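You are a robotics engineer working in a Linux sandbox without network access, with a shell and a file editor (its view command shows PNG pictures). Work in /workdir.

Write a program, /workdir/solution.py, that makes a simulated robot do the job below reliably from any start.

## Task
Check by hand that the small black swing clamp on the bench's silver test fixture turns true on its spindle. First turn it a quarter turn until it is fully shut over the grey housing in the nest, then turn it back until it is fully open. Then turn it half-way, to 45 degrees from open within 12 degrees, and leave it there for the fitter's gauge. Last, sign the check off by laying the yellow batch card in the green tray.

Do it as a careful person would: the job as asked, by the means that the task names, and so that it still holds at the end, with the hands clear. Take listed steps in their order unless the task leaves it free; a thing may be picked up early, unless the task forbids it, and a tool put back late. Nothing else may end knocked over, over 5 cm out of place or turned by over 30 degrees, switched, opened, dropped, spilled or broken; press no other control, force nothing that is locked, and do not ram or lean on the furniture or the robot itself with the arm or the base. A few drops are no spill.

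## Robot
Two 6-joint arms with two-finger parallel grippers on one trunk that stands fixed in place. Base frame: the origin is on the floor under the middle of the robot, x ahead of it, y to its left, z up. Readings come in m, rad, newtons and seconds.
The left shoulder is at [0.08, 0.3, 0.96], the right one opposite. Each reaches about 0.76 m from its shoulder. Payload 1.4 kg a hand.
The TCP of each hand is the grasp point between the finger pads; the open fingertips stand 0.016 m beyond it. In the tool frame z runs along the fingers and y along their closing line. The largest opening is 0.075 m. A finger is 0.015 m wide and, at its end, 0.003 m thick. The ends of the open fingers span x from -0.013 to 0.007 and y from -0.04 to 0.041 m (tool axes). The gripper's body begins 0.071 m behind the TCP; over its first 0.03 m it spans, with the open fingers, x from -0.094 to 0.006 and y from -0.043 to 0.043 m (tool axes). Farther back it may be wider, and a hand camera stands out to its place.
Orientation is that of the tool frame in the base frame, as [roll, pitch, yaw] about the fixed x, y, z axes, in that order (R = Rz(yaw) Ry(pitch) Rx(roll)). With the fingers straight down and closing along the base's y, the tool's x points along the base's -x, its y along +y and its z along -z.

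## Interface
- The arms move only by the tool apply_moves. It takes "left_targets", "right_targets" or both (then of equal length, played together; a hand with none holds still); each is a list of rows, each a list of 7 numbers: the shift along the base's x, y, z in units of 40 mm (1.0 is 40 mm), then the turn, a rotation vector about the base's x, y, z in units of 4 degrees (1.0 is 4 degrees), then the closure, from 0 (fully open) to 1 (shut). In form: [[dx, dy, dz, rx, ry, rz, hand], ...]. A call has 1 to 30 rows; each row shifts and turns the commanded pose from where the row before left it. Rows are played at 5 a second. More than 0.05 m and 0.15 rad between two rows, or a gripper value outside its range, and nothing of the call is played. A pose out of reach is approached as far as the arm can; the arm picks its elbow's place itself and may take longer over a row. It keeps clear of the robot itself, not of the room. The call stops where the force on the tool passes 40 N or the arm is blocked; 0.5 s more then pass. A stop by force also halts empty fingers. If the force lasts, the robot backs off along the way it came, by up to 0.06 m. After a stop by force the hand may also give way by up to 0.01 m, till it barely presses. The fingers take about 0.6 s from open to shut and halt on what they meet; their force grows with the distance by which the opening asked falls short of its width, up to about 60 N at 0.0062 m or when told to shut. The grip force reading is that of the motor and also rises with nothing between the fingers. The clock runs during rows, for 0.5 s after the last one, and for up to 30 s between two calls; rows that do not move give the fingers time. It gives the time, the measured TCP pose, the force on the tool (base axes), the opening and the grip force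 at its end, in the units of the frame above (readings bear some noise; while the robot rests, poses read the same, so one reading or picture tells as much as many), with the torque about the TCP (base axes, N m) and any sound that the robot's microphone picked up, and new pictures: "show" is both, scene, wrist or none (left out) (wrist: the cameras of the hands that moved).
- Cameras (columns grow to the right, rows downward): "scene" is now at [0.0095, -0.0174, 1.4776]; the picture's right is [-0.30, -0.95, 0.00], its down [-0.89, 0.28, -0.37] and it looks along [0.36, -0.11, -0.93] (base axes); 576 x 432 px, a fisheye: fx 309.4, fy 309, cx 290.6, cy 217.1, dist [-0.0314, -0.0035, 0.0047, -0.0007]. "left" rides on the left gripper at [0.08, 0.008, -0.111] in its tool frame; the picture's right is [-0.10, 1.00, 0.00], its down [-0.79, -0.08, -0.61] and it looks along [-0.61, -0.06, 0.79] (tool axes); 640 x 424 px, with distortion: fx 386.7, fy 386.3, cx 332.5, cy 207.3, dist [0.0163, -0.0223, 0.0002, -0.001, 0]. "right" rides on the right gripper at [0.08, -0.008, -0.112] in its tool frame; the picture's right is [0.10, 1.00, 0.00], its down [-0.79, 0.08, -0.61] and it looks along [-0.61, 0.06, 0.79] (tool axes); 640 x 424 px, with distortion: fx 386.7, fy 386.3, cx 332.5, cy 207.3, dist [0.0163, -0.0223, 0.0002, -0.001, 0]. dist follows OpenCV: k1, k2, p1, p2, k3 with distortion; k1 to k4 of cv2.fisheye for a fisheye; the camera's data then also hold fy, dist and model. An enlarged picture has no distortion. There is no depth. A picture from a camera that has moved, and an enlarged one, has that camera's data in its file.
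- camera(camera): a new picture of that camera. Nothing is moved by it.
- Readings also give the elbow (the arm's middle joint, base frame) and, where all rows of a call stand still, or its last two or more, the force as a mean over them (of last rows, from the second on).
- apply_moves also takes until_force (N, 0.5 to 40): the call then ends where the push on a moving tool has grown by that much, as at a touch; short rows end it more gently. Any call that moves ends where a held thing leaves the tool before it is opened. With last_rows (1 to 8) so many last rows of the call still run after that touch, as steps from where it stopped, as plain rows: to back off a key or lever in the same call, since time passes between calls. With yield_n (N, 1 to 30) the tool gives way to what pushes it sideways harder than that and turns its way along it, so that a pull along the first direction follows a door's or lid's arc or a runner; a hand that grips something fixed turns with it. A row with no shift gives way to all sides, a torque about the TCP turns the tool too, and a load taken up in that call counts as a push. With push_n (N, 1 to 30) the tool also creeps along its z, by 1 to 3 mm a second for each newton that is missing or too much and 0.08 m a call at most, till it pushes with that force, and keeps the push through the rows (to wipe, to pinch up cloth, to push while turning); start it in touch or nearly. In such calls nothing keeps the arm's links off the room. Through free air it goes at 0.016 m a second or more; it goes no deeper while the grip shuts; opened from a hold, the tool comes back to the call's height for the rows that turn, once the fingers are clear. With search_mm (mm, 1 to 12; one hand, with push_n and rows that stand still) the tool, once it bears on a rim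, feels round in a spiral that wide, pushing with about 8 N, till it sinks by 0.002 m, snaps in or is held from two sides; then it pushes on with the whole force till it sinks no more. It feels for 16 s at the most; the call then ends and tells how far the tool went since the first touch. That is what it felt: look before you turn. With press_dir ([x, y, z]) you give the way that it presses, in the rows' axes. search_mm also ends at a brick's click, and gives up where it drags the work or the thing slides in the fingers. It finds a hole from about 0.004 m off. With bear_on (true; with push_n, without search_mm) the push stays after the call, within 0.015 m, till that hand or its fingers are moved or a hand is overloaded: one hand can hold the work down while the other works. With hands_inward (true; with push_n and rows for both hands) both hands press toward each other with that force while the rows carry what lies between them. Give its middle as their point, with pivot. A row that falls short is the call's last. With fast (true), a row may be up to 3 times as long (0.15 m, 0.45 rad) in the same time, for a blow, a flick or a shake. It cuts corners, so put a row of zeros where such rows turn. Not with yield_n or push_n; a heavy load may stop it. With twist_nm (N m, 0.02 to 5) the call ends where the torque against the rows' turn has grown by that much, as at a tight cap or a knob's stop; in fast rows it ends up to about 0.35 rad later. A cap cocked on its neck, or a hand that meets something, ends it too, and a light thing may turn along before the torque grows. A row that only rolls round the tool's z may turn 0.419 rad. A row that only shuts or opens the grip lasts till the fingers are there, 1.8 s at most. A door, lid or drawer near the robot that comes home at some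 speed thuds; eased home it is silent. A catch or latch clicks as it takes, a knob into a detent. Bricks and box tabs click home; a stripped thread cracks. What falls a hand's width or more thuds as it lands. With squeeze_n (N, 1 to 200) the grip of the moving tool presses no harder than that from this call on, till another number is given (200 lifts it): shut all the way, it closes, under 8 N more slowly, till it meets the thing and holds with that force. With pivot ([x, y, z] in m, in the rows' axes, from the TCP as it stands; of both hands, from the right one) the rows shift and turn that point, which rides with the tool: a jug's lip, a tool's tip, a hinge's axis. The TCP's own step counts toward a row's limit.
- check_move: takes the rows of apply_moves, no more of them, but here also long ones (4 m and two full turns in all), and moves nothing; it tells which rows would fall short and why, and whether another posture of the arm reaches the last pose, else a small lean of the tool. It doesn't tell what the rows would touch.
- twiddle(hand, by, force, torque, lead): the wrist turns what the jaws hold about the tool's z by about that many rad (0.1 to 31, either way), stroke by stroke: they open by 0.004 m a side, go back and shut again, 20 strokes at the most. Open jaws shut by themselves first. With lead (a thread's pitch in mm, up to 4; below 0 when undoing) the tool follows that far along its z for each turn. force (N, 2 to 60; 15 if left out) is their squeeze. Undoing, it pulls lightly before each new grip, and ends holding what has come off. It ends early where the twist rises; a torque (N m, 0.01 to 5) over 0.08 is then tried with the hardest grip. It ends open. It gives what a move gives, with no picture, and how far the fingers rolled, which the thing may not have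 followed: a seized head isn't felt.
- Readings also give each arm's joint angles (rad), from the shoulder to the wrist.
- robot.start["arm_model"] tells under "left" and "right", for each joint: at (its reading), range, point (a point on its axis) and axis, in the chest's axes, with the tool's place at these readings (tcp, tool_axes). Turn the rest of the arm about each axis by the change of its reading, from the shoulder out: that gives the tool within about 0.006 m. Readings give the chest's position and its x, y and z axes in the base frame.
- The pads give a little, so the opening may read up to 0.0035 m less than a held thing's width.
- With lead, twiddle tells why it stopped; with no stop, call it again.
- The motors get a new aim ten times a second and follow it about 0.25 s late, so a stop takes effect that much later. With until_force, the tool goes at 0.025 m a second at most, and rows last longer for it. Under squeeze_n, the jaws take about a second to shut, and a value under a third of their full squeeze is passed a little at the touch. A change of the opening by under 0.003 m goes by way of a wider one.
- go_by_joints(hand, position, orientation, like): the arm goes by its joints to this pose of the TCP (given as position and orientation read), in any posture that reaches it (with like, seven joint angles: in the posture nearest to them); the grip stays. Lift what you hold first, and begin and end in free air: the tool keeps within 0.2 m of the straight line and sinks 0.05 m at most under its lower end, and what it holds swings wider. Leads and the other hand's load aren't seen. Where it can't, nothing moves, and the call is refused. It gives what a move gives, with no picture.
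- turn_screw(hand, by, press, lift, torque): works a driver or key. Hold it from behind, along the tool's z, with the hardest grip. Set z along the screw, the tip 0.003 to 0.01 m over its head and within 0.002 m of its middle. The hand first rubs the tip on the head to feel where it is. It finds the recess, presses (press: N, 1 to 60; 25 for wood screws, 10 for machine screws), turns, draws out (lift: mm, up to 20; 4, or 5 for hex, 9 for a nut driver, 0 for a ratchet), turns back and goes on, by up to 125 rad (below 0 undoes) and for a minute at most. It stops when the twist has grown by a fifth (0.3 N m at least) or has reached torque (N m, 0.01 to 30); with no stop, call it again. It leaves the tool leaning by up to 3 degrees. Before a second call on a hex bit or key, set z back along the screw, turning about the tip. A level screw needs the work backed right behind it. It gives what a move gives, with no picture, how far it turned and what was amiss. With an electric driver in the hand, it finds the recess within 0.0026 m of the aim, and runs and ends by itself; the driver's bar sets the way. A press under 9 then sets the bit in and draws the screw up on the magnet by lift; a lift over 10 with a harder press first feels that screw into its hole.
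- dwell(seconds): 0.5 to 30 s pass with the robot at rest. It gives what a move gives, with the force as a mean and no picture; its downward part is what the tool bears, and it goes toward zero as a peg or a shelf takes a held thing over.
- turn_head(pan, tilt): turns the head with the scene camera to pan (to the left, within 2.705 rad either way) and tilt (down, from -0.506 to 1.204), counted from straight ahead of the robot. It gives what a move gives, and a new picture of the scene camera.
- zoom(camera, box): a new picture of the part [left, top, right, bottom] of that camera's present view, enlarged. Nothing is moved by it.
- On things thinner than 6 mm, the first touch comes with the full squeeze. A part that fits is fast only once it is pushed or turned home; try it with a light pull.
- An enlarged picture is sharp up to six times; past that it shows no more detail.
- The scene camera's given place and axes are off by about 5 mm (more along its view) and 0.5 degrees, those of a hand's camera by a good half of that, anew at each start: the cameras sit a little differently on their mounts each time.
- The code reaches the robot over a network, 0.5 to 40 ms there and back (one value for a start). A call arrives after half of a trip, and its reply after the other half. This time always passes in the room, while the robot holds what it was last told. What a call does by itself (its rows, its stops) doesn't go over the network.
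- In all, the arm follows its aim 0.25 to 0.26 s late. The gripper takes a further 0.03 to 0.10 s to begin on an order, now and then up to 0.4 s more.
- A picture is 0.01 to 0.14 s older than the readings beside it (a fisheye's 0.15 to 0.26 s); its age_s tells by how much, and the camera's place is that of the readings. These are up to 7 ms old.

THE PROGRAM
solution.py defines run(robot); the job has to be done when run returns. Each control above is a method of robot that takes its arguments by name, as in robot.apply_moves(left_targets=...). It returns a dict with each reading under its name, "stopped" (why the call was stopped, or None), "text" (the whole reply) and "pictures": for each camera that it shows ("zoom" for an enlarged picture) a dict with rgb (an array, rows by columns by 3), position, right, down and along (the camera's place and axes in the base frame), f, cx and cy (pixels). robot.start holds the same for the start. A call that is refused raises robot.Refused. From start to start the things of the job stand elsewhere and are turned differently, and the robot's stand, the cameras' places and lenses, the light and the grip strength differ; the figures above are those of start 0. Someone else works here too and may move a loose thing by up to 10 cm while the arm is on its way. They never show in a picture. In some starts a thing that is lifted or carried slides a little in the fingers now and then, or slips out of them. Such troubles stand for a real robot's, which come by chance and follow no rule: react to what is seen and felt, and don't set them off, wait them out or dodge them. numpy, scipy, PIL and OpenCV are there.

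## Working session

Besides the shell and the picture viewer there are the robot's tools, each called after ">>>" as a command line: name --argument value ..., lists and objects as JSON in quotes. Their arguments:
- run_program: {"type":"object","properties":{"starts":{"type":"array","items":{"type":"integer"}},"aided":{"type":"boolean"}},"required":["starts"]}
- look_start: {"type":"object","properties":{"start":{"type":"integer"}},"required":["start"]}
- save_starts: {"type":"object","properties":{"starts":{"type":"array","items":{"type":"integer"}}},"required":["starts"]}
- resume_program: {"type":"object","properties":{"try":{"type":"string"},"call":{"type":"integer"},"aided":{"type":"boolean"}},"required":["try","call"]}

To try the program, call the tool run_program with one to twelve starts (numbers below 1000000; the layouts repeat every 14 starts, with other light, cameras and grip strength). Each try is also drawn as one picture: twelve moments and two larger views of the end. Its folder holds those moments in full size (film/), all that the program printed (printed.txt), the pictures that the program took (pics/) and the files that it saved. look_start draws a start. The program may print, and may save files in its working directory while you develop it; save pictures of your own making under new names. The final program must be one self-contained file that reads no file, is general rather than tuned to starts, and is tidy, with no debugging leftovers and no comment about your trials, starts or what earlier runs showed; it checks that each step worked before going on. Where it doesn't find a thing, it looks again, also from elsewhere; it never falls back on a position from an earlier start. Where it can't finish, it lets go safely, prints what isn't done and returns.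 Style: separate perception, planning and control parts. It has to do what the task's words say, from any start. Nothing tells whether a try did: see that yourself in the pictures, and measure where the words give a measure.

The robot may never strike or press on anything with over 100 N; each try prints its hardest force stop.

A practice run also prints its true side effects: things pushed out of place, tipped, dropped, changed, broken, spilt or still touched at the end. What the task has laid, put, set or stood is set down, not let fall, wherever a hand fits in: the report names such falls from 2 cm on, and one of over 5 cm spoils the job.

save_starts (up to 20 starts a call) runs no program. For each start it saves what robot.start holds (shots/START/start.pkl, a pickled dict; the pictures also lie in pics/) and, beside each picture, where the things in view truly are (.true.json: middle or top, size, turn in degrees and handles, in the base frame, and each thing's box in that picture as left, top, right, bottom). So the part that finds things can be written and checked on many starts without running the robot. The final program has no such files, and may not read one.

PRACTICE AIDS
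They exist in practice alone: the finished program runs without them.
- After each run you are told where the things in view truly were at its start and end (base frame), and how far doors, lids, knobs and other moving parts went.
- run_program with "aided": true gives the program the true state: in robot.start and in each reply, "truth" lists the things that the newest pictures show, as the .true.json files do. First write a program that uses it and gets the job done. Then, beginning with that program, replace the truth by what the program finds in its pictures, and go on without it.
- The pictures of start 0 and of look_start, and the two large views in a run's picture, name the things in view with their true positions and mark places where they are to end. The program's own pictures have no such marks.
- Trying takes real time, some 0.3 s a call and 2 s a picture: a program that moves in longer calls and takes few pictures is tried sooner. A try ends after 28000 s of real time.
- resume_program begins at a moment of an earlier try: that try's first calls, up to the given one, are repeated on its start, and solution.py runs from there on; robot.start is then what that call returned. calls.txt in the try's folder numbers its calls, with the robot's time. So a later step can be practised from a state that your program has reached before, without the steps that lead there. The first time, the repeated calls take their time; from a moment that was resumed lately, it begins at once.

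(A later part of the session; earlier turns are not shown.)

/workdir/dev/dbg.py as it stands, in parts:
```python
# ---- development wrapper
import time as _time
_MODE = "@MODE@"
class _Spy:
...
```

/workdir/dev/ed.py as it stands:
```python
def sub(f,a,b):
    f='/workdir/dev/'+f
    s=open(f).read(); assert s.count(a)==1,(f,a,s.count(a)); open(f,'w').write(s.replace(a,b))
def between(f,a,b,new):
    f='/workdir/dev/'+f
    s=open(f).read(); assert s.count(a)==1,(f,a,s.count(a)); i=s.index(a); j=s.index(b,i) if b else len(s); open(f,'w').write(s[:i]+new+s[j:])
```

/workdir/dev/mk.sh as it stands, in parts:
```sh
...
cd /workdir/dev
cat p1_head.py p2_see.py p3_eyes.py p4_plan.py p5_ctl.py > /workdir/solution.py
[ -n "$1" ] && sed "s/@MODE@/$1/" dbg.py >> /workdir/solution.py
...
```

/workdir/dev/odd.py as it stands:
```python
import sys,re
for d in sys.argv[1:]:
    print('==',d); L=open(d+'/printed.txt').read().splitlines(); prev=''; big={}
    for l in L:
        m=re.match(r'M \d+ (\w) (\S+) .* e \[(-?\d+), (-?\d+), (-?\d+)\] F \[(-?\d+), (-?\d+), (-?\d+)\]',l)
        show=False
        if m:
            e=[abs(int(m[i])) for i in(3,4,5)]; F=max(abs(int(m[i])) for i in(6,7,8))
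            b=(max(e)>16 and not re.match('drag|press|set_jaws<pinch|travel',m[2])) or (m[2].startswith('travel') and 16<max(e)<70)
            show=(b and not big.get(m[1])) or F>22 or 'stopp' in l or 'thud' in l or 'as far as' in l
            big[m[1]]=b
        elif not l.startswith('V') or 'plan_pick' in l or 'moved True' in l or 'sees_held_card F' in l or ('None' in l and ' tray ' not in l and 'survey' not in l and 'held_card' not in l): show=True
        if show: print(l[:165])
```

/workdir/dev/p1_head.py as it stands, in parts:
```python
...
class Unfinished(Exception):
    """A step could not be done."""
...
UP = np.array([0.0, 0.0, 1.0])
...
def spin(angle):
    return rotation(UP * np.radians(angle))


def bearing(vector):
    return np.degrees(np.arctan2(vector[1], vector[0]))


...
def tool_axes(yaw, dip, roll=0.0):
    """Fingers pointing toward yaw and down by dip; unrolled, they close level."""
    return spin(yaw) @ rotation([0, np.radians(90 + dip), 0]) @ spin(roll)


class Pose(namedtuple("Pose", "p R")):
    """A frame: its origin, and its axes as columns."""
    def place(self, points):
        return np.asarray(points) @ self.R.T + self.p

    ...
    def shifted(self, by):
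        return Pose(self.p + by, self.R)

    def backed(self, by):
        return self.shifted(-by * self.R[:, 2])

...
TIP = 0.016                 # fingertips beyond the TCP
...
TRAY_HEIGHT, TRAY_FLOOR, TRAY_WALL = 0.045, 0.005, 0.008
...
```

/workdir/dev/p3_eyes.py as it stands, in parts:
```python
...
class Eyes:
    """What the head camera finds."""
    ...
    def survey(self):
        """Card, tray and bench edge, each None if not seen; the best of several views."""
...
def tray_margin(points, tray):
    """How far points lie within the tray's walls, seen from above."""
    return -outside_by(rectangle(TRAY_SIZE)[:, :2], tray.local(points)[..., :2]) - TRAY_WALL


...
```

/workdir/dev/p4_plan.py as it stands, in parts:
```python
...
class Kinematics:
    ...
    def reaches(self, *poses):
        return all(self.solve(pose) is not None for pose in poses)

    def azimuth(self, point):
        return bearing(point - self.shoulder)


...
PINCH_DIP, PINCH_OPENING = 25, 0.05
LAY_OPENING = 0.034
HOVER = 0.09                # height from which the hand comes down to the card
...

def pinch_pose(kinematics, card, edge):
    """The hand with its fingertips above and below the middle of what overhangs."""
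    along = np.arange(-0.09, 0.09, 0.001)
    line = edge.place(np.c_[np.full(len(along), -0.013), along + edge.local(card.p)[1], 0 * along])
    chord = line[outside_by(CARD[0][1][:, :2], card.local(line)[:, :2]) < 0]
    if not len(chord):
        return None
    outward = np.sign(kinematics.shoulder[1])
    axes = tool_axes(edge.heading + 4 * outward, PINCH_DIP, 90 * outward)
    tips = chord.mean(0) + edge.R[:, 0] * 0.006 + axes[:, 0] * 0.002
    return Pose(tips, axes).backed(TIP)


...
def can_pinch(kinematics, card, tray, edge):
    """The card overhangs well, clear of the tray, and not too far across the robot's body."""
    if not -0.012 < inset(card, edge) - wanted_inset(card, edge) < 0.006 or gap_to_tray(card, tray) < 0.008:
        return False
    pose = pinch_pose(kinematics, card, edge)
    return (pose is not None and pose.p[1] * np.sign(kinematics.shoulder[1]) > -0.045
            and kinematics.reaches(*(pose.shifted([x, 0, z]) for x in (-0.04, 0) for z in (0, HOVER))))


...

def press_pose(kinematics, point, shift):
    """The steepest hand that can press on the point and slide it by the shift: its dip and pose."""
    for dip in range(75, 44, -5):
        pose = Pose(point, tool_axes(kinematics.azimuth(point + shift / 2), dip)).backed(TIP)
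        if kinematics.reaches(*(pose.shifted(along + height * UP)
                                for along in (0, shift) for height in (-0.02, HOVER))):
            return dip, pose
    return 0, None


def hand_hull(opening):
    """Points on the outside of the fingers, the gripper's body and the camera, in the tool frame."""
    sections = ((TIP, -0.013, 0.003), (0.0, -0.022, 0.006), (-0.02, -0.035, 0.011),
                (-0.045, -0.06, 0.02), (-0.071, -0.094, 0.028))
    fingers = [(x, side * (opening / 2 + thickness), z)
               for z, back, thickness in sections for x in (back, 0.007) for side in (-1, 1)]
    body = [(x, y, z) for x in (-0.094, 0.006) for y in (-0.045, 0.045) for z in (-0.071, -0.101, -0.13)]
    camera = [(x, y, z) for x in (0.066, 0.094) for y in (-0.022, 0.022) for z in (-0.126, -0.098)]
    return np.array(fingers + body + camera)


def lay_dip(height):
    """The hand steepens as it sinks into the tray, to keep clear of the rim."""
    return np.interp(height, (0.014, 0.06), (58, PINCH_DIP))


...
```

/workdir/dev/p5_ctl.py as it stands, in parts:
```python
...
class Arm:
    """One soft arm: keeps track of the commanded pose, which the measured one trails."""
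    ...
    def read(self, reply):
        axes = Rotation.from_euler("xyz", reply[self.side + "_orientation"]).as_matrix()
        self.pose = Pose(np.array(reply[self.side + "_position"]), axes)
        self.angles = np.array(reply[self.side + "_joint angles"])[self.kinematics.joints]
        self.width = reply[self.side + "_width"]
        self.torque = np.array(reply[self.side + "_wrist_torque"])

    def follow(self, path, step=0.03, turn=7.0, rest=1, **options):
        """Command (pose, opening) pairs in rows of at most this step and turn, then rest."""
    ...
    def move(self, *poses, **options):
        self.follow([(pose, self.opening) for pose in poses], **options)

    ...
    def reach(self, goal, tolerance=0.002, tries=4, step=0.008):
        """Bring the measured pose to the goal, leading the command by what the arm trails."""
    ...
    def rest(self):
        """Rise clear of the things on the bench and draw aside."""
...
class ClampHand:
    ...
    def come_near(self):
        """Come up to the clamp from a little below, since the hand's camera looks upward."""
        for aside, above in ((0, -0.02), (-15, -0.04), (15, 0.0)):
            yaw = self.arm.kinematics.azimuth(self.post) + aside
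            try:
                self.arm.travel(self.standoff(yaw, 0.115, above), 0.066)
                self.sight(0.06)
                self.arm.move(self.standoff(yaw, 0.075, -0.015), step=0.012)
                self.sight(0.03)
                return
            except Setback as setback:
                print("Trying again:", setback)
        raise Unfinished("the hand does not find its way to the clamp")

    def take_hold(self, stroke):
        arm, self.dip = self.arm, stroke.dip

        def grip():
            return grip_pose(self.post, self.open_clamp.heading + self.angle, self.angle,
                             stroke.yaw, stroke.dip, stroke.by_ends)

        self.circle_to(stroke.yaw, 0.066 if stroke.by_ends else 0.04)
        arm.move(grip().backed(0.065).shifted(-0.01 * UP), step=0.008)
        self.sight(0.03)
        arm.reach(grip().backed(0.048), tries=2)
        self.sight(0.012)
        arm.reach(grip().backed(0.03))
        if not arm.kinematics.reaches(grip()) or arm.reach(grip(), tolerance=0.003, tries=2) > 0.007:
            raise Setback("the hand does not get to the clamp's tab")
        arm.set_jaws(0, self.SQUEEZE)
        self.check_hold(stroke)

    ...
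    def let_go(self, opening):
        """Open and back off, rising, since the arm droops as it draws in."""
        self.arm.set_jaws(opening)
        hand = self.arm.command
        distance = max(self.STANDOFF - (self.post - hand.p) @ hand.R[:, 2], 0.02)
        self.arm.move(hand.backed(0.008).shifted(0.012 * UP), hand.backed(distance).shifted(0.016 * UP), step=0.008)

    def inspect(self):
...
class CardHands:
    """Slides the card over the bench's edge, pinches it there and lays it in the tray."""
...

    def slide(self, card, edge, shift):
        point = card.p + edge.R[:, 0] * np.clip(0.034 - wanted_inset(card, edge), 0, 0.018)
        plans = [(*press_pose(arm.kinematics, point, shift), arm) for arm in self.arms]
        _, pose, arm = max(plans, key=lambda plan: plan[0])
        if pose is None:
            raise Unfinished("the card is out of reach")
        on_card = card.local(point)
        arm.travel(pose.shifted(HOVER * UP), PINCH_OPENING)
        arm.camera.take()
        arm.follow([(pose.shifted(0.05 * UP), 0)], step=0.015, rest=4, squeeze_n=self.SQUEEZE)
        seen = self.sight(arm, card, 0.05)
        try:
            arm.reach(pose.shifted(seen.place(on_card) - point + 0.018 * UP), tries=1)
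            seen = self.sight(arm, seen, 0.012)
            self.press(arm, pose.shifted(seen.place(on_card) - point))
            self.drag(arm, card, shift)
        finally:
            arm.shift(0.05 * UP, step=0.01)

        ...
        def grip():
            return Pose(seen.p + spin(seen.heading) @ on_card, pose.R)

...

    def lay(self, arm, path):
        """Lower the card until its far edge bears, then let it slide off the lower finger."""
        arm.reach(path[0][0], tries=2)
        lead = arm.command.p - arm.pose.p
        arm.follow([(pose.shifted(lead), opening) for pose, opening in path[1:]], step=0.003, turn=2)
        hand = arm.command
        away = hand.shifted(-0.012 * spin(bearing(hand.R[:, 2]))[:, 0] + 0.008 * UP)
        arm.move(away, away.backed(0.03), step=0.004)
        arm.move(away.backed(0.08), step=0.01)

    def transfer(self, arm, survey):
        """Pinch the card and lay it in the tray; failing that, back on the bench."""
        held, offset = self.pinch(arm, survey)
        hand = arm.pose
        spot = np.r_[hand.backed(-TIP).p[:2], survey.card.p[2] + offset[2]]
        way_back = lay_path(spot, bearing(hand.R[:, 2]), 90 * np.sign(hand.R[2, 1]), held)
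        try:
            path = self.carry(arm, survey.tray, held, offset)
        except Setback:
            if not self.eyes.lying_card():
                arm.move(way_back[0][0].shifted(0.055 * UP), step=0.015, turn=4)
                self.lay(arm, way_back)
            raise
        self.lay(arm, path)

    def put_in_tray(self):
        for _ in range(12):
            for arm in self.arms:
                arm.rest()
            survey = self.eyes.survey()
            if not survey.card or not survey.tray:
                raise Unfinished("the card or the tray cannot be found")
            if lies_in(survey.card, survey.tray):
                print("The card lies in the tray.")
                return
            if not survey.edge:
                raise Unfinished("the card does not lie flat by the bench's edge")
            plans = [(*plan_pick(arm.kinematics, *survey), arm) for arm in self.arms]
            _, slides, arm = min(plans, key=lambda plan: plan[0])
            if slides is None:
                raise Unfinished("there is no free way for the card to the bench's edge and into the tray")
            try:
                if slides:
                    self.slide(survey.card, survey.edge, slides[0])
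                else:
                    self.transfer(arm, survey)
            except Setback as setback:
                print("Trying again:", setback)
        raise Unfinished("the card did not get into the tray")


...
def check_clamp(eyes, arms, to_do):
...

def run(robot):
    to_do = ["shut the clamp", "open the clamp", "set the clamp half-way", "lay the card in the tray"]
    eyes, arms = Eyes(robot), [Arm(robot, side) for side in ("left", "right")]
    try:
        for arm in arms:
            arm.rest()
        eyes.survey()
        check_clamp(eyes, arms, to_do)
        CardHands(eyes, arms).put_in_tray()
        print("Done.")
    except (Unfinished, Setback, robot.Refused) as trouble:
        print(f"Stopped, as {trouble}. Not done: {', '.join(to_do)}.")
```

```bash
cd /workdir/dev && grep -n "as far as" ../runs/020_start9/printed.txt | cut -c1-420; grep -B4 "as far as" ../runs/020_start9/printed.txt | cut -c1-150; cat > e1.py <<'EOF'
from ed import *
f='p5_ctl.py'
sub(f,"""        if not arm.kinematics.reaches(grip()) or arm.reach(grip(), tolerance=0.003, tries=2) > 0.007:
""","""        # The nearly straight elbow overshoots unless the last stretch is slow.
        if not arm.kinematics.reaches(grip()) or arm.reach(grip(), tolerance=0.004, tries=3, step=0.002) > 0.007:
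""")
sub(f,"""        self.arm.move(hand.backed(0.008).shifted(0.012 * UP), hand.backed(distance).shifted(0.016 * UP), step=0.008)
""","""        self.arm.move(hand.backed(0.003).shifted(0.012 * UP), hand.backed(0.012).shifted(0.022 * UP),
                      hand.backed(distance).shifted(0.022 * UP), step=0.006)
""")
sub(f,"""            except Setback as setback:
                print("Trying again:", setback)
            self.let_go(0.066 if stroke.by_ends else 0.04)
""","""            except Setback as setback:
                print("Trying again:", setback)
            finally:
                self.let_go(0.066 if stroke.by_ends else 0.04)
""")
between(f,"    def lay(self, arm, path):","    def transfer(",'''    def lay(self, arm, path):
        """Lower the card until its far edge bears, then let it slide off the lower finger."""
        try:
            arm.reach(path[0][0].shifted(0.025 * UP), tries=1)
            lead = arm.command.p - arm.pose.p
            arm.follow([(pose.shifted(lead), opening) for pose, opening in path], step=0.003, turn=2)
        finally:
            hand = arm.command
            away = hand.shifted(-0.012 * spin(bearing(hand.R[:, 2]))[:, 0] + 0.008 * UP)
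            arm.follow([(away, LAY_OPENING), (away.backed(0.03), LAY_OPENING)], step=0.004)
            arm.move(away.backed(0.08), step=0.01)

''')
sub(f,"""    def slide(self, card, edge, shift):
""","""    def slide(self, survey, shift):
        card, tray, edge = survey
""")
sub(f,"press_pose(arm.kinematics, point, shift)","press_pose(arm.kinematics, point, shift, tray)")
sub(f,"self.slide(survey.card, survey.edge, slides[0])","self.slide(survey, slides[0])")
between(f,"def run(robot):",None,'''def withdraw(arms):
    for arm in arms:
        try:
            arm.rest()
        except Setback as setback:
            print("An arm stays where it is, as", setback)


def run(robot):
    to_do = ["shut the clamp", "open the clamp", "set the clamp half-way", "lay the card in the tray"]
    eyes, arms = Eyes(robot), [Arm(robot, side) for side in ("left", "right")]
    try:
        withdraw(arms)
        if not eyes.survey().card or eyes.bench is None:
            raise Unfinished("no card is seen lying on the bench")
        check_clamp(eyes, arms, to_do)
        CardHands(eyes, arms).put_in_tray()
        print("Done.")
    except (Unfinished, Setback, robot.Refused) as trouble:
        withdraw(arms)
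        print(f"Stopped, as {trouble}. Not done: {', '.join(to_do)}.")
''')
f='p4_plan.py'
s=open('/workdir/dev/'+f).read()
i=s.index("def hand_hull"); j=s.index("def lay_dip")
hull=s[i:j]; s=s[:i]+s[j:]
s=s.replace("def pinch_pose(",hull+'''def clears_tray(hand, opening, tray):
    hull = hand.place(hand_hull(opening))
    beside, above = -tray_margin(hull, tray) - TRAY_WALL, hull[:, 2] - tray.p[2] - TRAY_HEIGHT
    return np.maximum(beside, above).min() > 0.012


def pinch_pose(''')
open('/workdir/dev/'+f,'w').write(s)
sub(f,"""    return (pose is not None and pose.p[1] * np.sign(kinematics.shoulder[1]) > -0.045
""","""    return (pose is not None and pose.p[1] * np.sign(kinematics.shoulder[1]) > -0.045
            and clears_tray(pose, PINCH_OPENING, tray)
""")
between(f,"def press_pose(","def lay_dip",'''def press_pose(kinematics, point, shift, tray):
    """The steepest hand that can press on the point and slide it by the shift: its dip and pose."""
    for aside in (0, 20, -20, 40, -40):
        for dip in range(75, 44, -5):
            pose = Pose(point, tool_axes(kinematics.azimuth(point + shift / 2) + aside, dip)).backed(TIP)
            if (all(clears_tray(pose.shifted(share * shift), 0, tray) for share in np.linspace(0, 1, 10))
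                    and kinematics.reaches(*(pose.shifted(along + height * UP)
                                             for along in (0, shift) for height in (-0.02, HOVER)))):
                return dip - abs(aside) / 4, pose
    return 0, None


''')
# logger to a file
s=open('/workdir/dev/dbg.py').read()
s=s.replace('import time as _time\n','''import time as _time, builtins as _b
def print(*a):
    with open('log.txt','a') as _f: _b.print(*a,file=_f)
    if a[0]!='V' and not str(a[0]).startswith('M '): _b.print(*a)
''')
open('/workdir/dev/dbg.py','w').write(s)
s=open('/workdir/dev/odd.py').read().replace("open(d+'/printed.txt')","open(glob.glob(d+'/**/log.txt',recursive=True)[0])").replace("import sys,re","import sys,re,glob")
open('/workdir/dev/odd.py','w').write(s)
EOF
python3 e1.py && cat t11.py && ./mk.sh card && python3 t11.py
```

```text
46:M 79 l set_jaws<let_go [0.733, 0.201, 1.087] yaw0 e [0, -1, 6] F [-1, 1, 0] Tz -0.08 w 0.0406 el1.29   ["left hand out of reach, approached as far as the arm can: row 1 (row 1: the arm can't take that pose from this posture; short by 0.0 m and 0.052 rad)"]  ang 90.0
M 73 l swing<turn_home [0.732, 0.201, 1.087] yaw-4 e [-1, 0, 7] F [1, 0, 0] Tz -0.24 w 0.0073 el1.31     ang 86.2
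M 75 l swing<turn_home [0.732, 0.201, 1.087] yaw-2 e [-1, 0, 7] F [-1, 1, -1] Tz -0.22 w 0.0073 el1.31     ang 88.4
M 76 l swing<turn_home [0.732, 0.201, 1.087] yaw-0 e [-1, 0, 6] F [-2, 2, 0] Tz -0.38 w 0.0073 el1.30 click    ang 89.9
M 77 l swing<turn_home [0.732, 0.201, 1.087] yaw1 e [-1, -1, 6] F [-6, 4, 1] Tz -0.82 w 0.0075 el1.29     ang 90.0
M 79 l set_jaws<let_go [0.733, 0.201, 1.087] yaw0 e [0, -1, 6] F [-1, 1, 0] Tz -0.08 w 0.0406 el1.29   ["left hand out of reach, approached as far as 
from dv import *
import time
for i in range(14):
    s=start(i); t=truth(i); K={k:Kinematics(s,k) for k in('left','right')}
    c=t['batch card']; tr=t['green pass tray']
    card=Pose(np.array(c['centre']),spin(c['yaw'])); tray=Pose(np.r_[tr['centre'][:2],.88],spin(tr['yaw'])); edge=Pose(np.array([.32,0,.88]),np.eye(3))
    t0=time.time(); r=[plan_pick(K[k],card,tray,edge) for k in K]
    print(i,card.p[:2],tray.p[:2],[(round(float(a),3),b and np.round(b,2)[:,:2].tolist()) for a,b in r],round(time.time()-t0,1))
0 [ 0.443 -0.013] [ 0.458 -0.253] [(inf, None), (0.042, [[-0.1, 0.0]])] 1.9
1 [0.435 0.176] [ 0.407 -0.141] [(0.088, [[-0.08, 0.0]]), (inf, None)] 0.9
2 [ 0.534 -0.011] [ 0.447 -0.331] [(inf, None), (0.15, [[-0.19, 0.0]])] 1.8
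3 [ 0.418 -0.078] [ 0.478 -0.313] [(inf, None), (0.015, [[-0.08, 0.0]])] 1.8
4 [0.533 0.107] [ 0.461 -0.198] [(0.169, [[-0.18, 0.0]]), (0.225, [[-0.18, -0.1]])] 1.7
5 [0.452 0.101] [ 0.473 -0.199] [(0.111, [[-0.1, 0.0]]), (0.121, [[-0.1, -0.06]])] 1.8
6 [0.442 0.133] [ 0.426 -0.14 ] [(0.075, [[-0.11, 0.0]]), (inf, None)] 0.8
7 [0.531 0.128] [ 0.435 -0.174] [(0.123, [[-0.18, 0.0]]), (0.273, [[-0.18, -0.1]])] 1.7
8 [0.435 0.082] [ 0.437 -0.167] [(0.036, [[-0.08, 0.0]]), (inf, None)] 0.8
9 [0.52  0.125] [ 0.418 -0.158] [(0.117, [[-0.16, 0.0]]), (inf, None)] 0.8
10 [0.478 0.003] [ 0.436 -0.34 ] [(inf, None), (0.124, [[-0.13, 0.0]])] 1.9
11 [0.479 0.008] [ 0.451 -0.319] [(inf, None), (0.074, [[-0.13, 0.0]])] 1.8
12 [0.4   0.052] [ 0.394 -0.25 ] [(0.051, [[-0.05, 0.0]]), (0.009, [[-0.05, 0.0]])] 1.6
13 [0.444 0.173] [ 0.402 -0.09 ] [(0.046, [[-0.09, 0.0]]), (inf, None)] 0.6
```

>>> run_program --starts '[20,21,22,23,24,25,26,27,28,29,30,31]' --aided true

```text
start 20: the program ran to its end; ended at 195 s after 120 calls; force stops 0; side effects: none; picture: runs/022_start20/film.png
truly, at the start (base frame, m): test fixture clamp middle [0.738, 0.287, 1.064], turned to 0.0 degrees (shut 90.0, open 0.0); batch card middle [0.442, 0.133, 0.88], turned -103.0 degrees; green pass tray middle [0.426, -0.14, 0.902], turned -66.0 degrees; terminal block middle [0.614, 0.36, 0.893], turned -114.0 degrees; top drawer middle [0.552, -0.405, 0.676], slid to 0.0 (shut 0.0, open 0.42); terminal block middle [0.639, 0.084, 0.905], turned -90.0 degrees; terminal block middle [0.619, 0.45, 0.893], turned -87.0 degrees; switch housing middle [0.651, 0.062, 0.896], turned -90.0 degrees
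truly, at the end (base frame, m): test fixture clamp middle [0.738, 0.287, 1.064], turned to 0.0 degrees (shut 90.0, open 0.0); batch card middle [0.44, -0.123, 0.884], turned -145.0 degrees; green pass tray middle [0.425, -0.139, 0.902], turned -66.0 degrees; terminal block middle [0.619, 0.45, 0.893], turned -87.0 degrees; terminal block middle [0.614, 0.36, 0.893], turned -114.0 degrees
truly, parts that move: test fixture clamp turns from 90 (shut) to 0 (open) degrees: 0 at the start, 0 to 0 on the way, 0 at the end; top drawer slides from 0 (shut) to 420 (open) mm: 0 at the start, 0 to 0 on the way, 0 at the end; test fixture tilting table turns from 0 (shut) to 65 (open) degrees: 0 at the start, 0 to 0 on the way, 0 at the end
Trying again: the card is not where it was
Trying again: the card is not where it was
Trying again: the card is not where it was
The card lies in the tray.
Done.

start 21: the program ran to its end; ended at 67 s after 54 calls; force stops 0; side effects: card tipped; card on the floor; card was dropped, not set down; batch card was let fall 87 cm into its place; picture: runs/022_start21/film.png
truly, at the start (base frame, m): test fixture clamp middle [0.738, 0.287, 1.064], turned to 0.0 degrees (shut 90.0, open 0.0); batch card middle [0.531, 0.128, 0.88], turned 179.0 degrees; green pass tray middle [0.435, -0.174, 0.902], turned -77.0 degrees; top drawer middle [0.552, -0.405, 0.676], slid to 0.0 (shut 0.0, open 0.42); terminal block middle [0.645, 0.334, 0.893], turned -114.0 degrees; terminal block middle [0.65, 0.424, 0.893], turned -87.0 degrees; terminal block middle [0.67, 0.058, 0.905], turned -90.0 degrees; switch housing middle [0.682, 0.036, 0.896], turned -90.0 degrees
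truly, at the end (base frame, m): test fixture clamp middle [0.738, 0.287, 1.064], turned to 0.0 degrees (shut 90.0, open 0.0); batch card middle [0.39, 0.065, 0.0], turned -42.0 degrees; green pass tray middle [0.435, -0.174, 0.902], turned -77.0 degrees; terminal block middle [0.65, 0.424, 0.893], turned -87.0 degrees; switch housing middle [0.648, 0.6, 0.892], turned -87.0 degrees
truly, parts that move: test fixture clamp turns from 90 (shut) to 0 (open) degrees: 0 at the start, 0 to 0 on the way, 0 at the end; top drawer slides from 0 (shut) to 420 (open) mm: 0 at the start, 0 to 0 on the way, 0 at the end; test fixture tilting table turns from 0 (shut) to 65 (open) degrees: 0 at the start, 0 to 0 on the way, 0 at the end; test fixture clamp pad slides from 0 (shut) to 3 (open) mm: -0 at the start, -0 to -0 on the way, -0 at the end
Stopped, as the card or the tray cannot be found. Not done: shut the clamp, open the clamp, set the clamp half-way, lay the card in the tray.

start 22: the program ran to its end; ended at 214 s after 137 calls; force stops 0; side effects: none; picture: runs/022_start22/film.png
truly, at the start (base frame, m): test fixture clamp middle [0.738, 0.187, 1.064], turned to 0.0 degrees (shut 90.0, open 0.0); batch card middle [0.435, 0.082, 0.88], turned 138.0 degrees; green pass tray middle [0.437, -0.167, 0.902], turned 111.0 degrees; terminal block middle [0.645, 0.233, 0.893], turned -114.0 degrees; top drawer middle [0.552, -0.505, 0.676], slid to 0.0 (shut 0.0, open 0.42); terminal block middle [0.65, 0.323, 0.893], turned -87.0 degrees; terminal block middle [0.669, -0.188, 0.905], turned -87.0 degrees; switch housing middle [0.682, -0.209, 0.896], turned -87.0 degrees; switch housing middle [0.648, 0.5, 0.892], turned -87.0 degrees
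truly, at the end (base frame, m): test fixture clamp middle [0.738, 0.187, 1.064], turned to 0.0 degrees (shut 90.0, open 0.0); batch card middle [0.448, -0.17, 0.884], turned 75.0 degrees; green pass tray middle [0.437, -0.167, 0.902], turned 111.0 degrees
truly, parts that move: test fixture clamp turns from 90 (shut) to 0 (open) degrees: 0 at the start, 0 to 0 on the way, 0 at the end; top drawer slides from 0 (shut) to 420 (open) mm: 0 at the start, 0 to 0 on the way, 0 at the end; test fixture tilting table turns from 0 (shut) to 65 (open) degrees: 0 at the start, 0 to 0 on the way, 0 at the end; test fixture clamp pad slides from 0 (shut) to 3 (open) mm: -0 at the start, -0 to -0 on the way, -0 at the end
Trying again: the hand does not get over the tray
The card lies in the tray.
Done.

start 23: the program ran to its end; ended at 131 s after 84 calls; force stops 0; side effects: none; picture: runs/022_start23/film.png
truly, at the start (base frame, m): test fixture clamp middle [0.738, 0.187, 1.064], turned to 0.0 degrees (shut 90.0, open 0.0); batch card middle [0.52, 0.125, 0.88], turned 152.0 degrees; green pass tray middle [0.418, -0.158, 0.902], turned 81.0 degrees; terminal block middle [0.589, 0.26, 0.893], turned -114.0 degrees; terminal block middle [0.594, 0.35, 0.893], turned -87.0 degrees; top drawer middle [0.552, -0.505, 0.676], slid to 0.0 (shut 0.0, open 0.42); switch housing middle [0.626, -0.182, 0.896], turned -87.0 degrees; terminal block middle [0.613, -0.161, 0.905], turned -87.0 degrees; terminal block middle [0.614, -0.016, 0.905], turned -90.0 degrees; switch housing middle [0.648, 0.5, 0.892], turned -87.0 degrees; switch housing middle [0.626, -0.038, 0.896], turned -90.0 degrees
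truly, at the end (base frame, m): test fixture clamp middle [0.738, 0.187, 1.064], turned to 0.0 degrees (shut 90.0, open 0.0); batch card middle [0.425, -0.172, 0.884], turned 84.0 degrees; green pass tray middle [0.417, -0.158, 0.902], turned 81.0 degrees; terminal block middle [0.594, 0.35, 0.893], turned -87.0 degrees; switch housing middle [0.648, 0.5, 0.892], turned -87.0 degrees
truly, parts that move: test fixture clamp turns from 90 (shut) to 0 (open) degrees: 0 at the start, 0 to 0 on the way, 0 at the end; top drawer slides from 0 (shut) to 420 (open) mm: 0 at the start, 0 to 0 on the way, 0 at the end; test fixture tilting table turns from 0 (shut) to 65 (open) degrees: 0 at the start, 0 to 0 on the way, 0 at the end; test fixture clamp spindle slides from 0 (shut) to 8 (open) mm: 0 at the start, 0 to 0 on the way, 0 at the end; test fixture clamp pad slides from 0 (shut) to 3 (open) mm: -0 at the start, -0 to -0 on the way, -0 at the end
The card lies in the tray.
Done.

start 24: the program ran to its end; ended at 105 s after 66 calls; force stops 0; side effects: none; picture: runs/022_start24/film.png
truly, at the start (base frame, m): test fixture clamp middle [0.738, 0.237, 1.064], turned to 0.0 degrees (shut 90.0, open 0.0); batch card middle [0.478, 0.003, 0.88], turned -6.0 degrees; green pass tray middle [0.436, -0.34, 0.902], turned 58.0 degrees; terminal block middle [0.65, 0.303, 0.893], turned -87.0 degrees; terminal block middle [0.645, 0.213, 0.893], turned -114.0 degrees; switch housing middle [0.648, 0.55, 0.892], turned -87.0 degrees
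truly, at the end (base frame, m): test fixture clamp middle [0.738, 0.237, 1.064], turned to 0.0 degrees (shut 90.0, open 0.0); batch card middle [0.434, -0.387, 0.884], turned -30.0 degrees; green pass tray middle [0.436, -0.34, 0.902], turned 58.0 degrees; switch housing middle [0.648, 0.55, 0.892], turned -87.0 degrees
truly, parts that move: test fixture clamp turns from 90 (shut) to 0 (open) degrees: 0 at the start, 0 to 0 on the way, 0 at the end; test fixture tilting table turns from 0 (shut) to 65 (open) degrees: 0 at the start, 0 to 0 on the way, 0 at the end; test button slides from 0 (shut) to 4 (open) mm: -0 at the start, -0 to -0 on the way, -0 at the end; station button slides from 0 (shut) to 4 (open) mm: -0 at the start, -0 to -0 on the way, -0 at the end; top drawer slides from 0 (shut) to 420 (open) mm: 0 at the start, 0 to 0 on the way, 0 at the end; test fixture clamp pad slides from 0 (shut) to 3 (open) mm: -0 at the start, -0 to -0 on the way, -0 at the end; test fixture clamp spindle slides from 0 (shut) to 8 (open) mm: 0 at the start, 0 to 0 on the way, 0 at the end; middle drawer slides from 0 (shut) to 420 (open) mm: 0 at the start, 0 to 0 on the way, 0 at the end
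The card lies in the tray.
Done.

start 25: the program ran to its end; ended at 61 s after 51 calls; force stops 0; side effects: card tipped; picture: runs/022_start25/film.png
truly, at the start (base frame, m): test fixture clamp middle [0.738, 0.187, 1.064], turned to 0.0 degrees (shut 90.0, open 0.0); batch card middle [0.479, 0.008, 0.88], turned 134.0 degrees; green pass tray middle [0.451, -0.319, 0.902], turned 110.0 degrees; terminal block middle [0.65, 0.308, 0.893], turned -87.0 degrees; terminal block middle [0.645, 0.218, 0.893], turned -114.0 degrees; switch housing middle [0.648, 0.5, 0.892], turned -87.0 degrees
truly, at the end (base frame, m): test fixture clamp middle [0.738, 0.187, 1.064], turned to 0.0 degrees (shut 90.0, open 0.0); batch card middle [0.19, 0.058, 0.046], turned 116.0 degrees; green pass tray middle [0.451, -0.319, 0.902], turned 110.0 degrees; switch housing middle [0.648, 0.5, 0.892], turned -87.0 degrees
truly, parts that move: test fixture clamp turns from 90 (shut) to 0 (open) degrees: 0 at the start, 0 to 0 on the way, 0 at the end; test fixture tilting table turns from 0 (shut) to 65 (open) degrees: 0 at the start, 0 to 0 on the way, 0 at the end; test button slides from 0 (shut) to 4 (open) mm: -0 at the start, -0 to -0 on the way, -0 at the end
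Stopped, as the card or the tray cannot be found. Not done: shut the clamp, open the clamp, set the clamp half-way, lay the card in the tray.

start 26: the program ran to its end; ended at 363 s after 181 calls; force stops 0; side effects: none; picture: runs/022_start26/film.png
truly, at the start (base frame, m): test fixture clamp middle [0.738, 0.137, 1.064], turned to 0.0 degrees (shut 90.0, open 0.0); batch card middle [0.4, 0.052, 0.88], turned 59.0 degrees; green pass tray middle [0.394, -0.25, 0.902], turned -89.0 degrees; terminal block middle [0.583, 0.3, 0.893], turned -87.0 degrees; terminal block middle [0.578, 0.21, 0.893], turned -114.0 degrees; switch housing middle [0.648, 0.45, 0.892], turned -87.0 degrees
truly, at the end (base frame, m): test fixture clamp middle [0.738, 0.137, 1.064], turned to 0.0 degrees (shut 90.0, open 0.0); batch card middle [0.348, 0.087, 0.88], turned 57.0 degrees; green pass tray middle [0.394, -0.25, 0.902], turned -89.0 degrees; terminal block middle [0.583, 0.3, 0.893], turned -87.0 degrees
truly, parts that move: test fixture clamp turns from 90 (shut) to 0 (open) degrees: 0 at the start, 0 to 0 on the way, 0 at the end; test fixture tilting table turns from 0 (shut) to 65 (open) degrees: 0 at the start, 0 to 0 on the way, 0 at the end; test fixture clamp pad slides from 0 (shut) to 3 (open) mm: -0 at the start, -0 to -0 on the way, -0 at the end; test fixture clamp spindle slides from 0 (shut) to 8 (open) mm: 0 at the start, 0 to 0 on the way, 0 at the end
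Trying again: the card is not where it was
Trying again: the card is not where it was
Trying again: the card is not where it was
Trying again: the card is not where it was
Trying again: the card is not where it was
Trying again: the card is not where it was
Trying again: the card is not where it was
Trying again: the card is not where it was
Trying again: the card is not where it was
Trying again: the card is not where it was
Trying again: the card is not where it was
Stopped, as the card did not get into the tray. Not done: shut the clamp, open the clamp, set the clamp half-way, lay the card in the tray.

start 27: the program ran to its end; ended at 104 s after 65 calls; force stops 0; side effects: none; picture: runs/022_start27/film.png
truly, at the start (base frame, m): test fixture clamp middle [0.738, 0.287, 1.064], turned to 0.0 degrees (shut 90.0, open 0.0); batch card middle [0.444, 0.173, 0.88], turned 128.0 degrees; green pass tray middle [0.402, -0.09, 0.902], turned -90.0 degrees; top drawer middle [0.552, -0.405, 0.676], slid to 0.0 (shut 0.0, open 0.42); terminal block middle [0.592, 0.084, 0.905], turned -90.0 degrees; switch housing middle [0.604, 0.062, 0.896], turned -90.0 degrees; terminal block middle [0.591, -0.061, 0.905], turned -87.0 degrees; switch housing middle [0.604, -0.082, 0.896], turned -87.0 degrees; black parts tray middle [0.657, -0.01, 0.891], turned -90.0 degrees
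truly, at the end (base frame, m): test fixture clamp middle [0.738, 0.287, 1.064], turned to 0.0 degrees (shut 90.0, open 0.0); batch card middle [0.408, -0.09, 0.884], turned 62.0 degrees; green pass tray middle [0.402, -0.09, 0.902], turned -90.0 degrees; terminal block middle [0.572, 0.45, 0.893], turned -87.0 degrees; terminal block middle [0.567, 0.36, 0.893], turned -114.0 degrees
truly, parts that move: test fixture clamp turns from 90 (shut) to 0 (open) degrees: 0 at the start, 0 to 0 on the way, 0 at the end; top drawer slides from 0 (shut) to 420 (open) mm: 0 at the start, 0 to 0 on the way, 0 at the end; test fixture tilting table turns from 0 (shut) to 65 (open) degrees: 0 at the start, 0 to 0 on the way, 0 at the end
The card lies in the tray.
Done.

start 28: the program ran to its end; ended at 96 s after 67 calls; force stops 0; side effects: card tipped; pass tray was pushed out of place; card is still touched; picture: runs/022_start28/film.png
truly, at the start (base frame, m): test fixture clamp middle [0.738, 0.187, 1.064], turned to 0.0 degrees (shut 90.0, open 0.0); batch card middle [0.443, -0.013, 0.88], turned 118.0 degrees; green pass tray middle [0.458, -0.253, 0.902], turned -100.0 degrees; terminal block middle [0.645, 0.29, 0.893], turned -114.0 degrees; terminal block middle [0.65, 0.38, 0.893], turned -87.0 degrees; switch housing middle [0.648, 0.5, 0.892], turned -87.0 degrees
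truly, at the end (base frame, m): test fixture clamp middle [0.738, 0.187, 1.064], turned to 0.0 degrees (shut 90.0, open 0.0); batch card middle [0.217, -0.488, 0.997], turned -46.0 degrees; green pass tray middle [0.341, -0.393, 0.902], turned -113.0 degrees; switch housing middle [0.648, 0.5, 0.892], turned -87.0 degrees
truly, parts that move: test fixture clamp turns from 90 (shut) to 0 (open) degrees: 0 at the start, 0 to 0 on the way, 0 at the end; test fixture tilting table turns from 0 (shut) to 65 (open) degrees: 0 at the start, 0 to 0 on the way, 0 at the end; top drawer slides from 0 (shut) to 420 (open) mm: 0 at the start, 0 to 0 on the way, 0 at the end; test fixture clamp pad slides from 0 (shut) to 3 (open) mm: -0 at the start, -0 to -0 on the way, -0 at the end
Trying again: the right arm was stopped: stopped in row 8 (right hand): the held thing left the tool; the commanded pose is now the measured one
Stopped, as the card or the tray cannot be found. Not done: shut the clamp, open the clamp, set the clamp half-way, lay the card in the tray.

start 29: the program ran to its end; ended at 25 s after 22 calls; force stops 0; side effects: none; picture: runs/022_start29/film.png
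truly, at the start (base frame, m): test fixture clamp middle [0.738, 0.237, 1.064], turned to 0.0 degrees (shut 90.0, open 0.0); batch card middle [0.435, 0.176, 0.88], turned -143.0 degrees; green pass tray middle [0.407, -0.141, 0.902], turned 93.0 degrees; terminal block middle [0.57, 0.4, 0.893], turned -87.0 degrees; top drawer middle [0.552, -0.455, 0.676], slid to 0.0 (shut 0.0, open 0.42); terminal block middle [0.59, 0.034, 0.905], turned -90.0 degrees; switch housing middle [0.602, 0.012, 0.896], turned -90.0 degrees; switch housing middle [0.602, -0.132, 0.896], turned -87.0 degrees; terminal block middle [0.589, -0.111, 0.905], turned -87.0 degrees
truly, at the end (base frame, m): test fixture clamp middle [0.738, 0.237, 1.064], turned to 0.0 degrees (shut 90.0, open 0.0); batch card middle [0.435, 0.176, 0.88], turned -143.0 degrees; green pass tray middle [0.407, -0.141, 0.902], turned 93.0 degrees; terminal block middle [0.57, 0.4, 0.893], turned -87.0 degrees; terminal block middle [0.565, 0.31, 0.893], turned -114.0 degrees
truly, parts that move: test fixture clamp turns from 90 (shut) to 0 (open) degrees: 0 at the start, 0 to 0 on the way, 0 at the end; top drawer slides from 0 (shut) to 420 (open) mm: 0 at the start, 0 to 0 on the way, 0 at the end
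Stopped, as no card is seen lying on the bench. Not done: shut the clamp, open the clamp, set the clamp half-way, lay the card in the tray.

start 30: the program ran to its end; ended at 142 s after 92 calls; force stops 0; side effects: none; picture: runs/022_start30/film.png
truly, at the start (base frame, m): test fixture clamp middle [0.738, 0.187, 1.064], turned to 0.0 degrees (shut 90.0, open 0.0); batch card middle [0.534, -0.011, 0.88], turned -122.0 degrees; green pass tray middle [0.447, -0.331, 0.902], turned -22.0 degrees; terminal block middle [0.65, 0.276, 0.893], turned -87.0 degrees; terminal block middle [0.645, 0.186, 0.893], turned -114.0 degrees; switch housing middle [0.648, 0.5, 0.892], turned -87.0 degrees
truly, at the end (base frame, m): test fixture clamp middle [0.738, 0.187, 1.064], turned to 0.0 degrees (shut 90.0, open 0.0); batch card middle [0.453, -0.337, 0.884], turned -161.0 degrees; green pass tray middle [0.447, -0.331, 0.902], turned -22.0 degrees; switch housing middle [0.648, 0.5, 0.892], turned -87.0 degrees
truly, parts that move: test fixture clamp turns from 90 (shut) to 0 (open) degrees: 0 at the start, 0 to 0 on the way, 0 at the end; test fixture tilting table turns from 0 (shut) to 65 (open) degrees: 0 at the start, 0 to 0 on the way, 0 at the end; press ram slides from -1 (shut) to 52 (open) mm: -0 at the start, -0 to -0 on the way, -0 at the end; test button slides from 0 (shut) to 4 (open) mm: -0 at the start, -0 to -0 on the way, -0 at the end; top drawer slides from 0 (shut) to 420 (open) mm: 0 at the start, 0 to 0 on the way, 0 at the end; test fixture clamp pad slides from 0 (shut) to 3 (open) mm: -0 at the start, -0 to -0 on the way, -0 at the end; test fixture clamp spindle slides from 0 (shut) to 8 (open) mm: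 0 at the start, 0 to 0 on the way, 0 at the end
The card lies in the tray.
Done.

start 31: the program ran to its end; ended at 125 s after 75 calls; force stops 0; side effects: none; picture: runs/022_start31/film.png
truly, at the start (base frame, m): test fixture clamp middle [0.738, 0.137, 1.064], turned to 0.0 degrees (shut 90.0, open 0.0); batch card middle [0.418, -0.078, 0.88], turned -68.0 degrees; green pass tray middle [0.478, -0.313, 0.902], turned 100.0 degrees; terminal block middle [0.65, 0.201, 0.893], turned -87.0 degrees; terminal block middle [0.645, 0.111, 0.893], turned -114.0 degrees; top drawer middle [0.552, -0.555, 0.676], slid to 0.0 (shut 0.0, open 0.42); terminal block middle [0.669, -0.31, 0.905], turned -87.0 degrees; switch housing middle [0.682, -0.331, 0.896], turned -87.0 degrees; switch housing middle [0.648, 0.45, 0.892], turned -87.0 degrees; switch housing middle [0.682, -0.187, 0.896], turned -90.0 degrees; terminal block middle [0.67, -0.165, 0.905], turned -90.0 degrees
truly, at the end (base frame, m): test fixture clamp middle [0.738, 0.137, 1.064], turned to 0.0 degrees (shut 90.0, open 0.0); batch card middle [0.496, -0.31, 0.884], turned -96.0 degrees; green pass tray middle [0.478, -0.313, 0.902], turned 100.0 degrees; switch housing middle [0.648, 0.45, 0.892], turned -87.0 degrees
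truly, parts that move: test fixture clamp turns from 90 (shut) to 0 (open) degrees: 0 at the start, 0 to 0 on the way, 0 at the end; top drawer slides from 0 (shut) to 420 (open) mm: 0 at the start, 0 to 0 on the way, 0 at the end; test fixture tilting table turns from 0 (shut) to 65 (open) degrees: 0 at the start, 0 to 0 on the way, 0 at the end; test button slides from 0 (shut) to 4 (open) mm: -0 at the start, -0 to -0 on the way, -0 at the end; station button slides from 0 (shut) to 4 (open) mm: -0 at the start, -0 to -0 on the way, -0 at the end; test fixture clamp pad slides from 0 (shut) to 3 (open) mm: -0 at the start, -0 to -0 on the way, -0 at the end; test fixture clamp spindle slides from 0 (shut) to 8 (open) mm: 0 at the start, 0 to 0 on the way, 0 at the end; home button slides from 0 (shut) to 4 (open) mm: -0 at the start, -0 to -0 on the way, -0 at the end
Trying again: the card is not where it was
The card lies in the tray.
Done.
```

```bash
cd /workdir/runs && ls 022_start21 | head; for s in 21 25; do echo "=== $s"; grep -v "plan_lay\|V tray " 022_start$s/log.txt | tail -n +4 | cut -c1-165 | tail -32; done
```

```text
calls.txt
film
film.png
log.txt
pics
printed.txt
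solution.py
=== 21
V survey [(0.531 0.130 0.881 h178.7 t0.0) (0.433 -0.169 0.881 h103.1 t0.1) (0.320 0.130 0.881 h0.0 t0.0)] q [0.83] cpu0.4
V plan_pick [0.123 [[-0.184, 0.0, 0.0]]] q [] cpu0.7
V plan_pick [0.273 [[-0.184, -0.1, -0.0]]] q [] cpu1.0
M 22 l travel<slide [0.531, 0.134, 0.988] yaw-23 e [-2, 2, 3] F [-7, 3, -3] Tz 0.02 w 0.0499 el0.82     card [0.531, 0.128, 0.88] 179.0 0
M 24 l slide [0.532, 0.134, 0.94] yaw-23 e [0, 1, -5] F [-1, 1, -2] Tz 0.05 w 0.0043 el1.06     card [0.531, 0.128, 0.88] 179.0 0
V find [(0.538 0.122 0.886 h175.3 t3.7) [-5.5, -1.8, 4.9] 0.676] q [0.95, 0.79] cpu0.2
M 26 l reach<slide [0.54, 0.124, 0.932] yaw-24 e [1, 1, 8] F [1, 0, 1] Tz -0.01 w 0.0 el1.06     card [0.531, 0.128, 0.88] 179.0 0
V find [(0.537 0.122 0.885 h175.3 t3.8) [-5.5, -1.8, 4.9] 0.676] q [0.96, 0.82] cpu0.3
M 28 l reach<press [0.539, 0.123, 0.904] yaw-24 e [1, 0, 6] F [-2, 1, 0] Tz -0.05 w 0.0 el1.14     card [0.531, 0.128, 0.88] 179.0 0
M 28 l press<slide [0.54, 0.122, 0.903] yaw-24 e [2, 0, 10] F [2, 0, 3] Tz -0.03 w 0.0 el1.14     card [0.531, 0.128, 0.88] 179.0 0
M 29 l press<slide [0.54, 0.123, 0.903] yaw-24 e [2, 0, 13] F [6, -2, 7] Tz 0.0 w 0.0 el1.14     card [0.531, 0.128, 0.88] 179.0 0
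V card_near (0.531 0.129 0.881 h178.6 t0.0) q [0.81] cpu0.1
M 32 l drag<slide [0.517, 0.12, 0.904] yaw-23 e [19, -3, 14] F [5, -2, 4] Tz -0.08 w 0.0 el1.41     card [0.515, 0.126, 0.88] 179.0 0
V card_near (0.515 0.127 0.881 h178.6 t0.0) q [0.78] cpu0.1
M 34 l drag<slide [0.478, 0.118, 0.904] yaw-23 e [20, -5, 14] F [4, -2, 3] Tz -0.06 w 0.0 el1.63     card [0.484, 0.124, 0.88] 178.0 0
V card_near (0.484 0.126 0.881 h177.9 t0.0) q [0.76] cpu0.1
M 36 l drag<slide [0.439, 0.119, 0.904] yaw-23 e [21, -6, 15] F [6, -2, 3] Tz -0.04 w 0.0 el1.81     card [0.453, 0.125, 0.88] 178.0 0
V card_near (0.453 0.126 0.881 h177.7 t0.1) q [0.74] cpu0.1
M 38 l drag<slide [0.399, 0.119, 0.904] yaw-24 e [21, -7, 15] F [5, -2, 4] Tz -0.04 w 0.0 el1.98     card [0.421, 0.125, 0.88] 178.0 0
V card_near (0.421 0.126 0.881 h178.0 t0.1) q [0.7] cpu0.1
M 40 l drag<slide [0.361, 0.119, 0.904] yaw-24 e [23, -8, 15] F [5, -2, 4] Tz -0.07 w 0.0 el2.12     card [0.389, 0.126, 0.88] 178.0 0
V card_near (0.389 0.128 0.881 h178.3 t0.1) q [0.67] cpu0.1
M 43 l drag<slide [0.32, 0.119, 0.905] yaw-24 e [22, -10, 15] F [4, -1, 5] Tz -0.02 w 0.0 el2.25     card [0.354, 0.127, 0.88] 179.0 0
V card_near (0.353 0.128 0.881 h178.8 t0.1) q [0.63] cpu0.2
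M 44 l drag<slide [0.301, 0.127, 0.896] yaw-23 e [9, -4, 6] F [2, 2, 3] Tz 0.02 w 0.0 el2.28     card [0.324, 0.129, 0.882] 175.0 27
V card_near (0.333 0.132 0.881 h-179.3 t0.1) q [0.43] cpu0.1
M 45 l drag<slide [0.301, 0.128, 0.889] yaw-23 e [0, 1, -1] F [-3, 1, -1] Tz 0.01 w 0.0 el2.27 thud    card [0.39, 0.065, 0.0] -42.0 180
M 47 l slide [0.3, 0.129, 0.934] yaw-23 e [0, 2, -6] F [0, 0, -1] Tz 0.01 w 0.0 el2.12     card [0.39, 0.065, 0.0] -42.0 180
M 49 l rest [0.303, 0.128, 1.0] yaw-23 e [2, 1, -4] F [0, 0, -2] Tz 0.0 w 0.0 el1.87     card [0.39, 0.065, 0.0] -42.0 180
M 55 l travel<rest [0.234, 0.507, 1.046] yaw51 e [0, 0, -3] F [-2, -4, -5] Tz 0.08 w 0.0 el1.59     card [0.39, 0.065, 0.0] -42.0 180
V survey [None (0.433 -0.169 0.881 h103.0 t0.1) None] q [0.82] cpu0.5
Stopped, as the card or the tray cannot be found. Not done: shut the clamp, open the clamp, set the clamp half-way, lay the card in the tray.
=== 25
V survey [(0.483 0.013 0.886 h133.6 t0.2) (0.453 -0.309 0.885 h109.6 t0.2) (0.325 0.013 0.886 h0.0 t0.0)] q [0.99] cpu0.3
V plan_pick [inf None] q [] cpu0.9
V plan_pick [0.075 [[-0.125, 0.0, 0.0]]] q [] cpu0.7
M 18 l travel<slide [0.477, 0.02, 0.994] yaw-38 e [-2, 3, 4] F [-3, 1, -1] Tz 0.0 w 0.05 el0.74     card [0.479, 0.008, 0.88] 134.0 0
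M 20 l slide [0.478, 0.019, 0.944] yaw-38 e [-1, 2, -6] F [-8, 4, -5] Tz 0.03 w 0.01 el1.00     card [0.479, 0.008, 0.88] 134.0 0
V find [(0.481 0.008 0.880 h131.3 t1.0) [3.0, -0.8, -4.6] 0.632] q [0.97, 0.97] cpu0.2
M 22 l reach<slide [0.477, 0.011, 0.916] yaw-39 e [-1, 1, -3] F [5, -3, 2] Tz 0.0 w 0.0 el1.13     card [0.479, 0.008, 0.88] 134.0 0
V find [(0.481 0.006 0.881 h131.3 t1.2) [3.0, -0.8, -4.6] 0.632] q [0.94, 0.8] cpu0.2
M 23 l reach<press [0.478, 0.01, 0.906] yaw-38 e [1, 1, 3] F [3, -1, 2] Tz -0.06 w 0.0 el1.17     card [0.479, 0.008, 0.88] 134.0 0
M 24 l press<slide [0.478, 0.01, 0.904] yaw-38 e [1, 0, 5] F [2, -1, 1] Tz -0.03 w 0.0 el1.18     card [0.479, 0.008, 0.88] 134.0 0
M 25 l press<slide [0.478, 0.01, 0.9] yaw-38 e [1, 0, 5] F [2, -2, 1] Tz -0.03 w 0.0 el1.20     card [0.479, 0.008, 0.88] 134.0 0
M 26 l press<slide [0.479, 0.009, 0.898] yaw-38 e [2, 0, 7] F [3, -1, 2] Tz -0.03 w 0.0 el1.20     card [0.48, 0.008, 0.88] 134.0 0
M 26 l press<slide [0.479, 0.008, 0.898] yaw-38 e [2, -1, 11] F [-2, 1, 3] Tz -0.03 w 0.0 el1.21     card [0.48, 0.007, 0.88] 134.0 0
V card_near (0.484 0.012 0.885 h133.6 t0.2) q [0.8] cpu0.1
M 29 l drag<slide [0.452, 0.005, 0.898] yaw-37 e [14, -4, 11] F [4, -3, 2] Tz -0.03 w 0.0 el1.42     card [0.463, 0.004, 0.88] 133.0 0
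V card_near (0.467 0.009 0.885 h133.2 t0.2) q [0.76] cpu0.1
M 31 l drag<slide [0.411, 0.004, 0.898] yaw-37 e [14, -6, 11] F [4, -2, 3] Tz -0.05 w 0.0 el1.61     card [0.436, 0.003, 0.88] 134.0 0
V card_near (0.441 0.008 0.885 h133.7 t0.2) q [0.6] cpu0.2
M 33 l drag<slide [0.372, 0.006, 0.898] yaw-38 e [15, -7, 11] F [3, -2, 2] Tz -0.01 w 0.0 el1.77     card [0.404, 0.004, 0.88] 135.0 0
V card_near (0.409 0.009 0.885 h135.1 t0.3) q [0.58] cpu0.1
M 35 l drag<slide [0.333, 0.007, 0.898] yaw-38 e [16, -9, 11] F [4, -3, 3] Tz -0.01 w 0.0 el1.91     card [0.372, 0.004, 0.88] 136.0 0
V card_near (0.377 0.009 0.885 h135.8 t0.3) q [0.51] cpu0.1
M 37 l drag<slide [0.304, 0.018, 0.889] yaw-38 e [5, -2, 2] F [2, -2, 0] Tz 0.01 w 0.0 el1.99     card [0.275, 0.009, 0.776] 108.0 67
V card_near (0.329 0.012 0.885 h130.8 t0.3) q [0.55] cpu0.1
M 38 l drag<slide [0.304, 0.018, 0.888] yaw-38 e [0, 1, 1] F [-3, 4, 0] Tz -0.03 w 0.0 el1.98 thud    card [0.19, 0.058, 0.046] 116.0 180
M 40 l slide [0.304, 0.018, 0.931] yaw-37 e [0, 1, -6] F [0, 0, -2] Tz -0.02 w 0.0 el1.84     card [0.19, 0.058, 0.046] 116.0 180
M 41 l rest [0.305, 0.018, 0.999] yaw-38 e [0, 1, -5] F [0, 1, -3] Tz -0.03 w 0.0 el1.59     card [0.19, 0.058, 0.046] 116.0 180
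M 45 l travel<rest [0.379, 0.32, 1.023] yaw11 e [145, -186, -26] F [4, 0, 0] Tz -0.03 w 0.0 el1.59     card [0.19, 0.058, 0.046] 116.0 180
M 49 l travel<rest [0.235, 0.507, 1.046] yaw51 e [1, 0, -3] F [1, 1, -1] Tz 0.02 w 0.0 el1.59     card [0.19, 0.058, 0.046] 116.0 180
V survey [None (0.453 -0.309 0.885 h109.7 t0.2) None] q [0.99] cpu0.4
Stopped, as the card or the tray cannot be found. Not done: shut the clamp, open the clamp, set the clamp half-way, lay the card in the tray.
```

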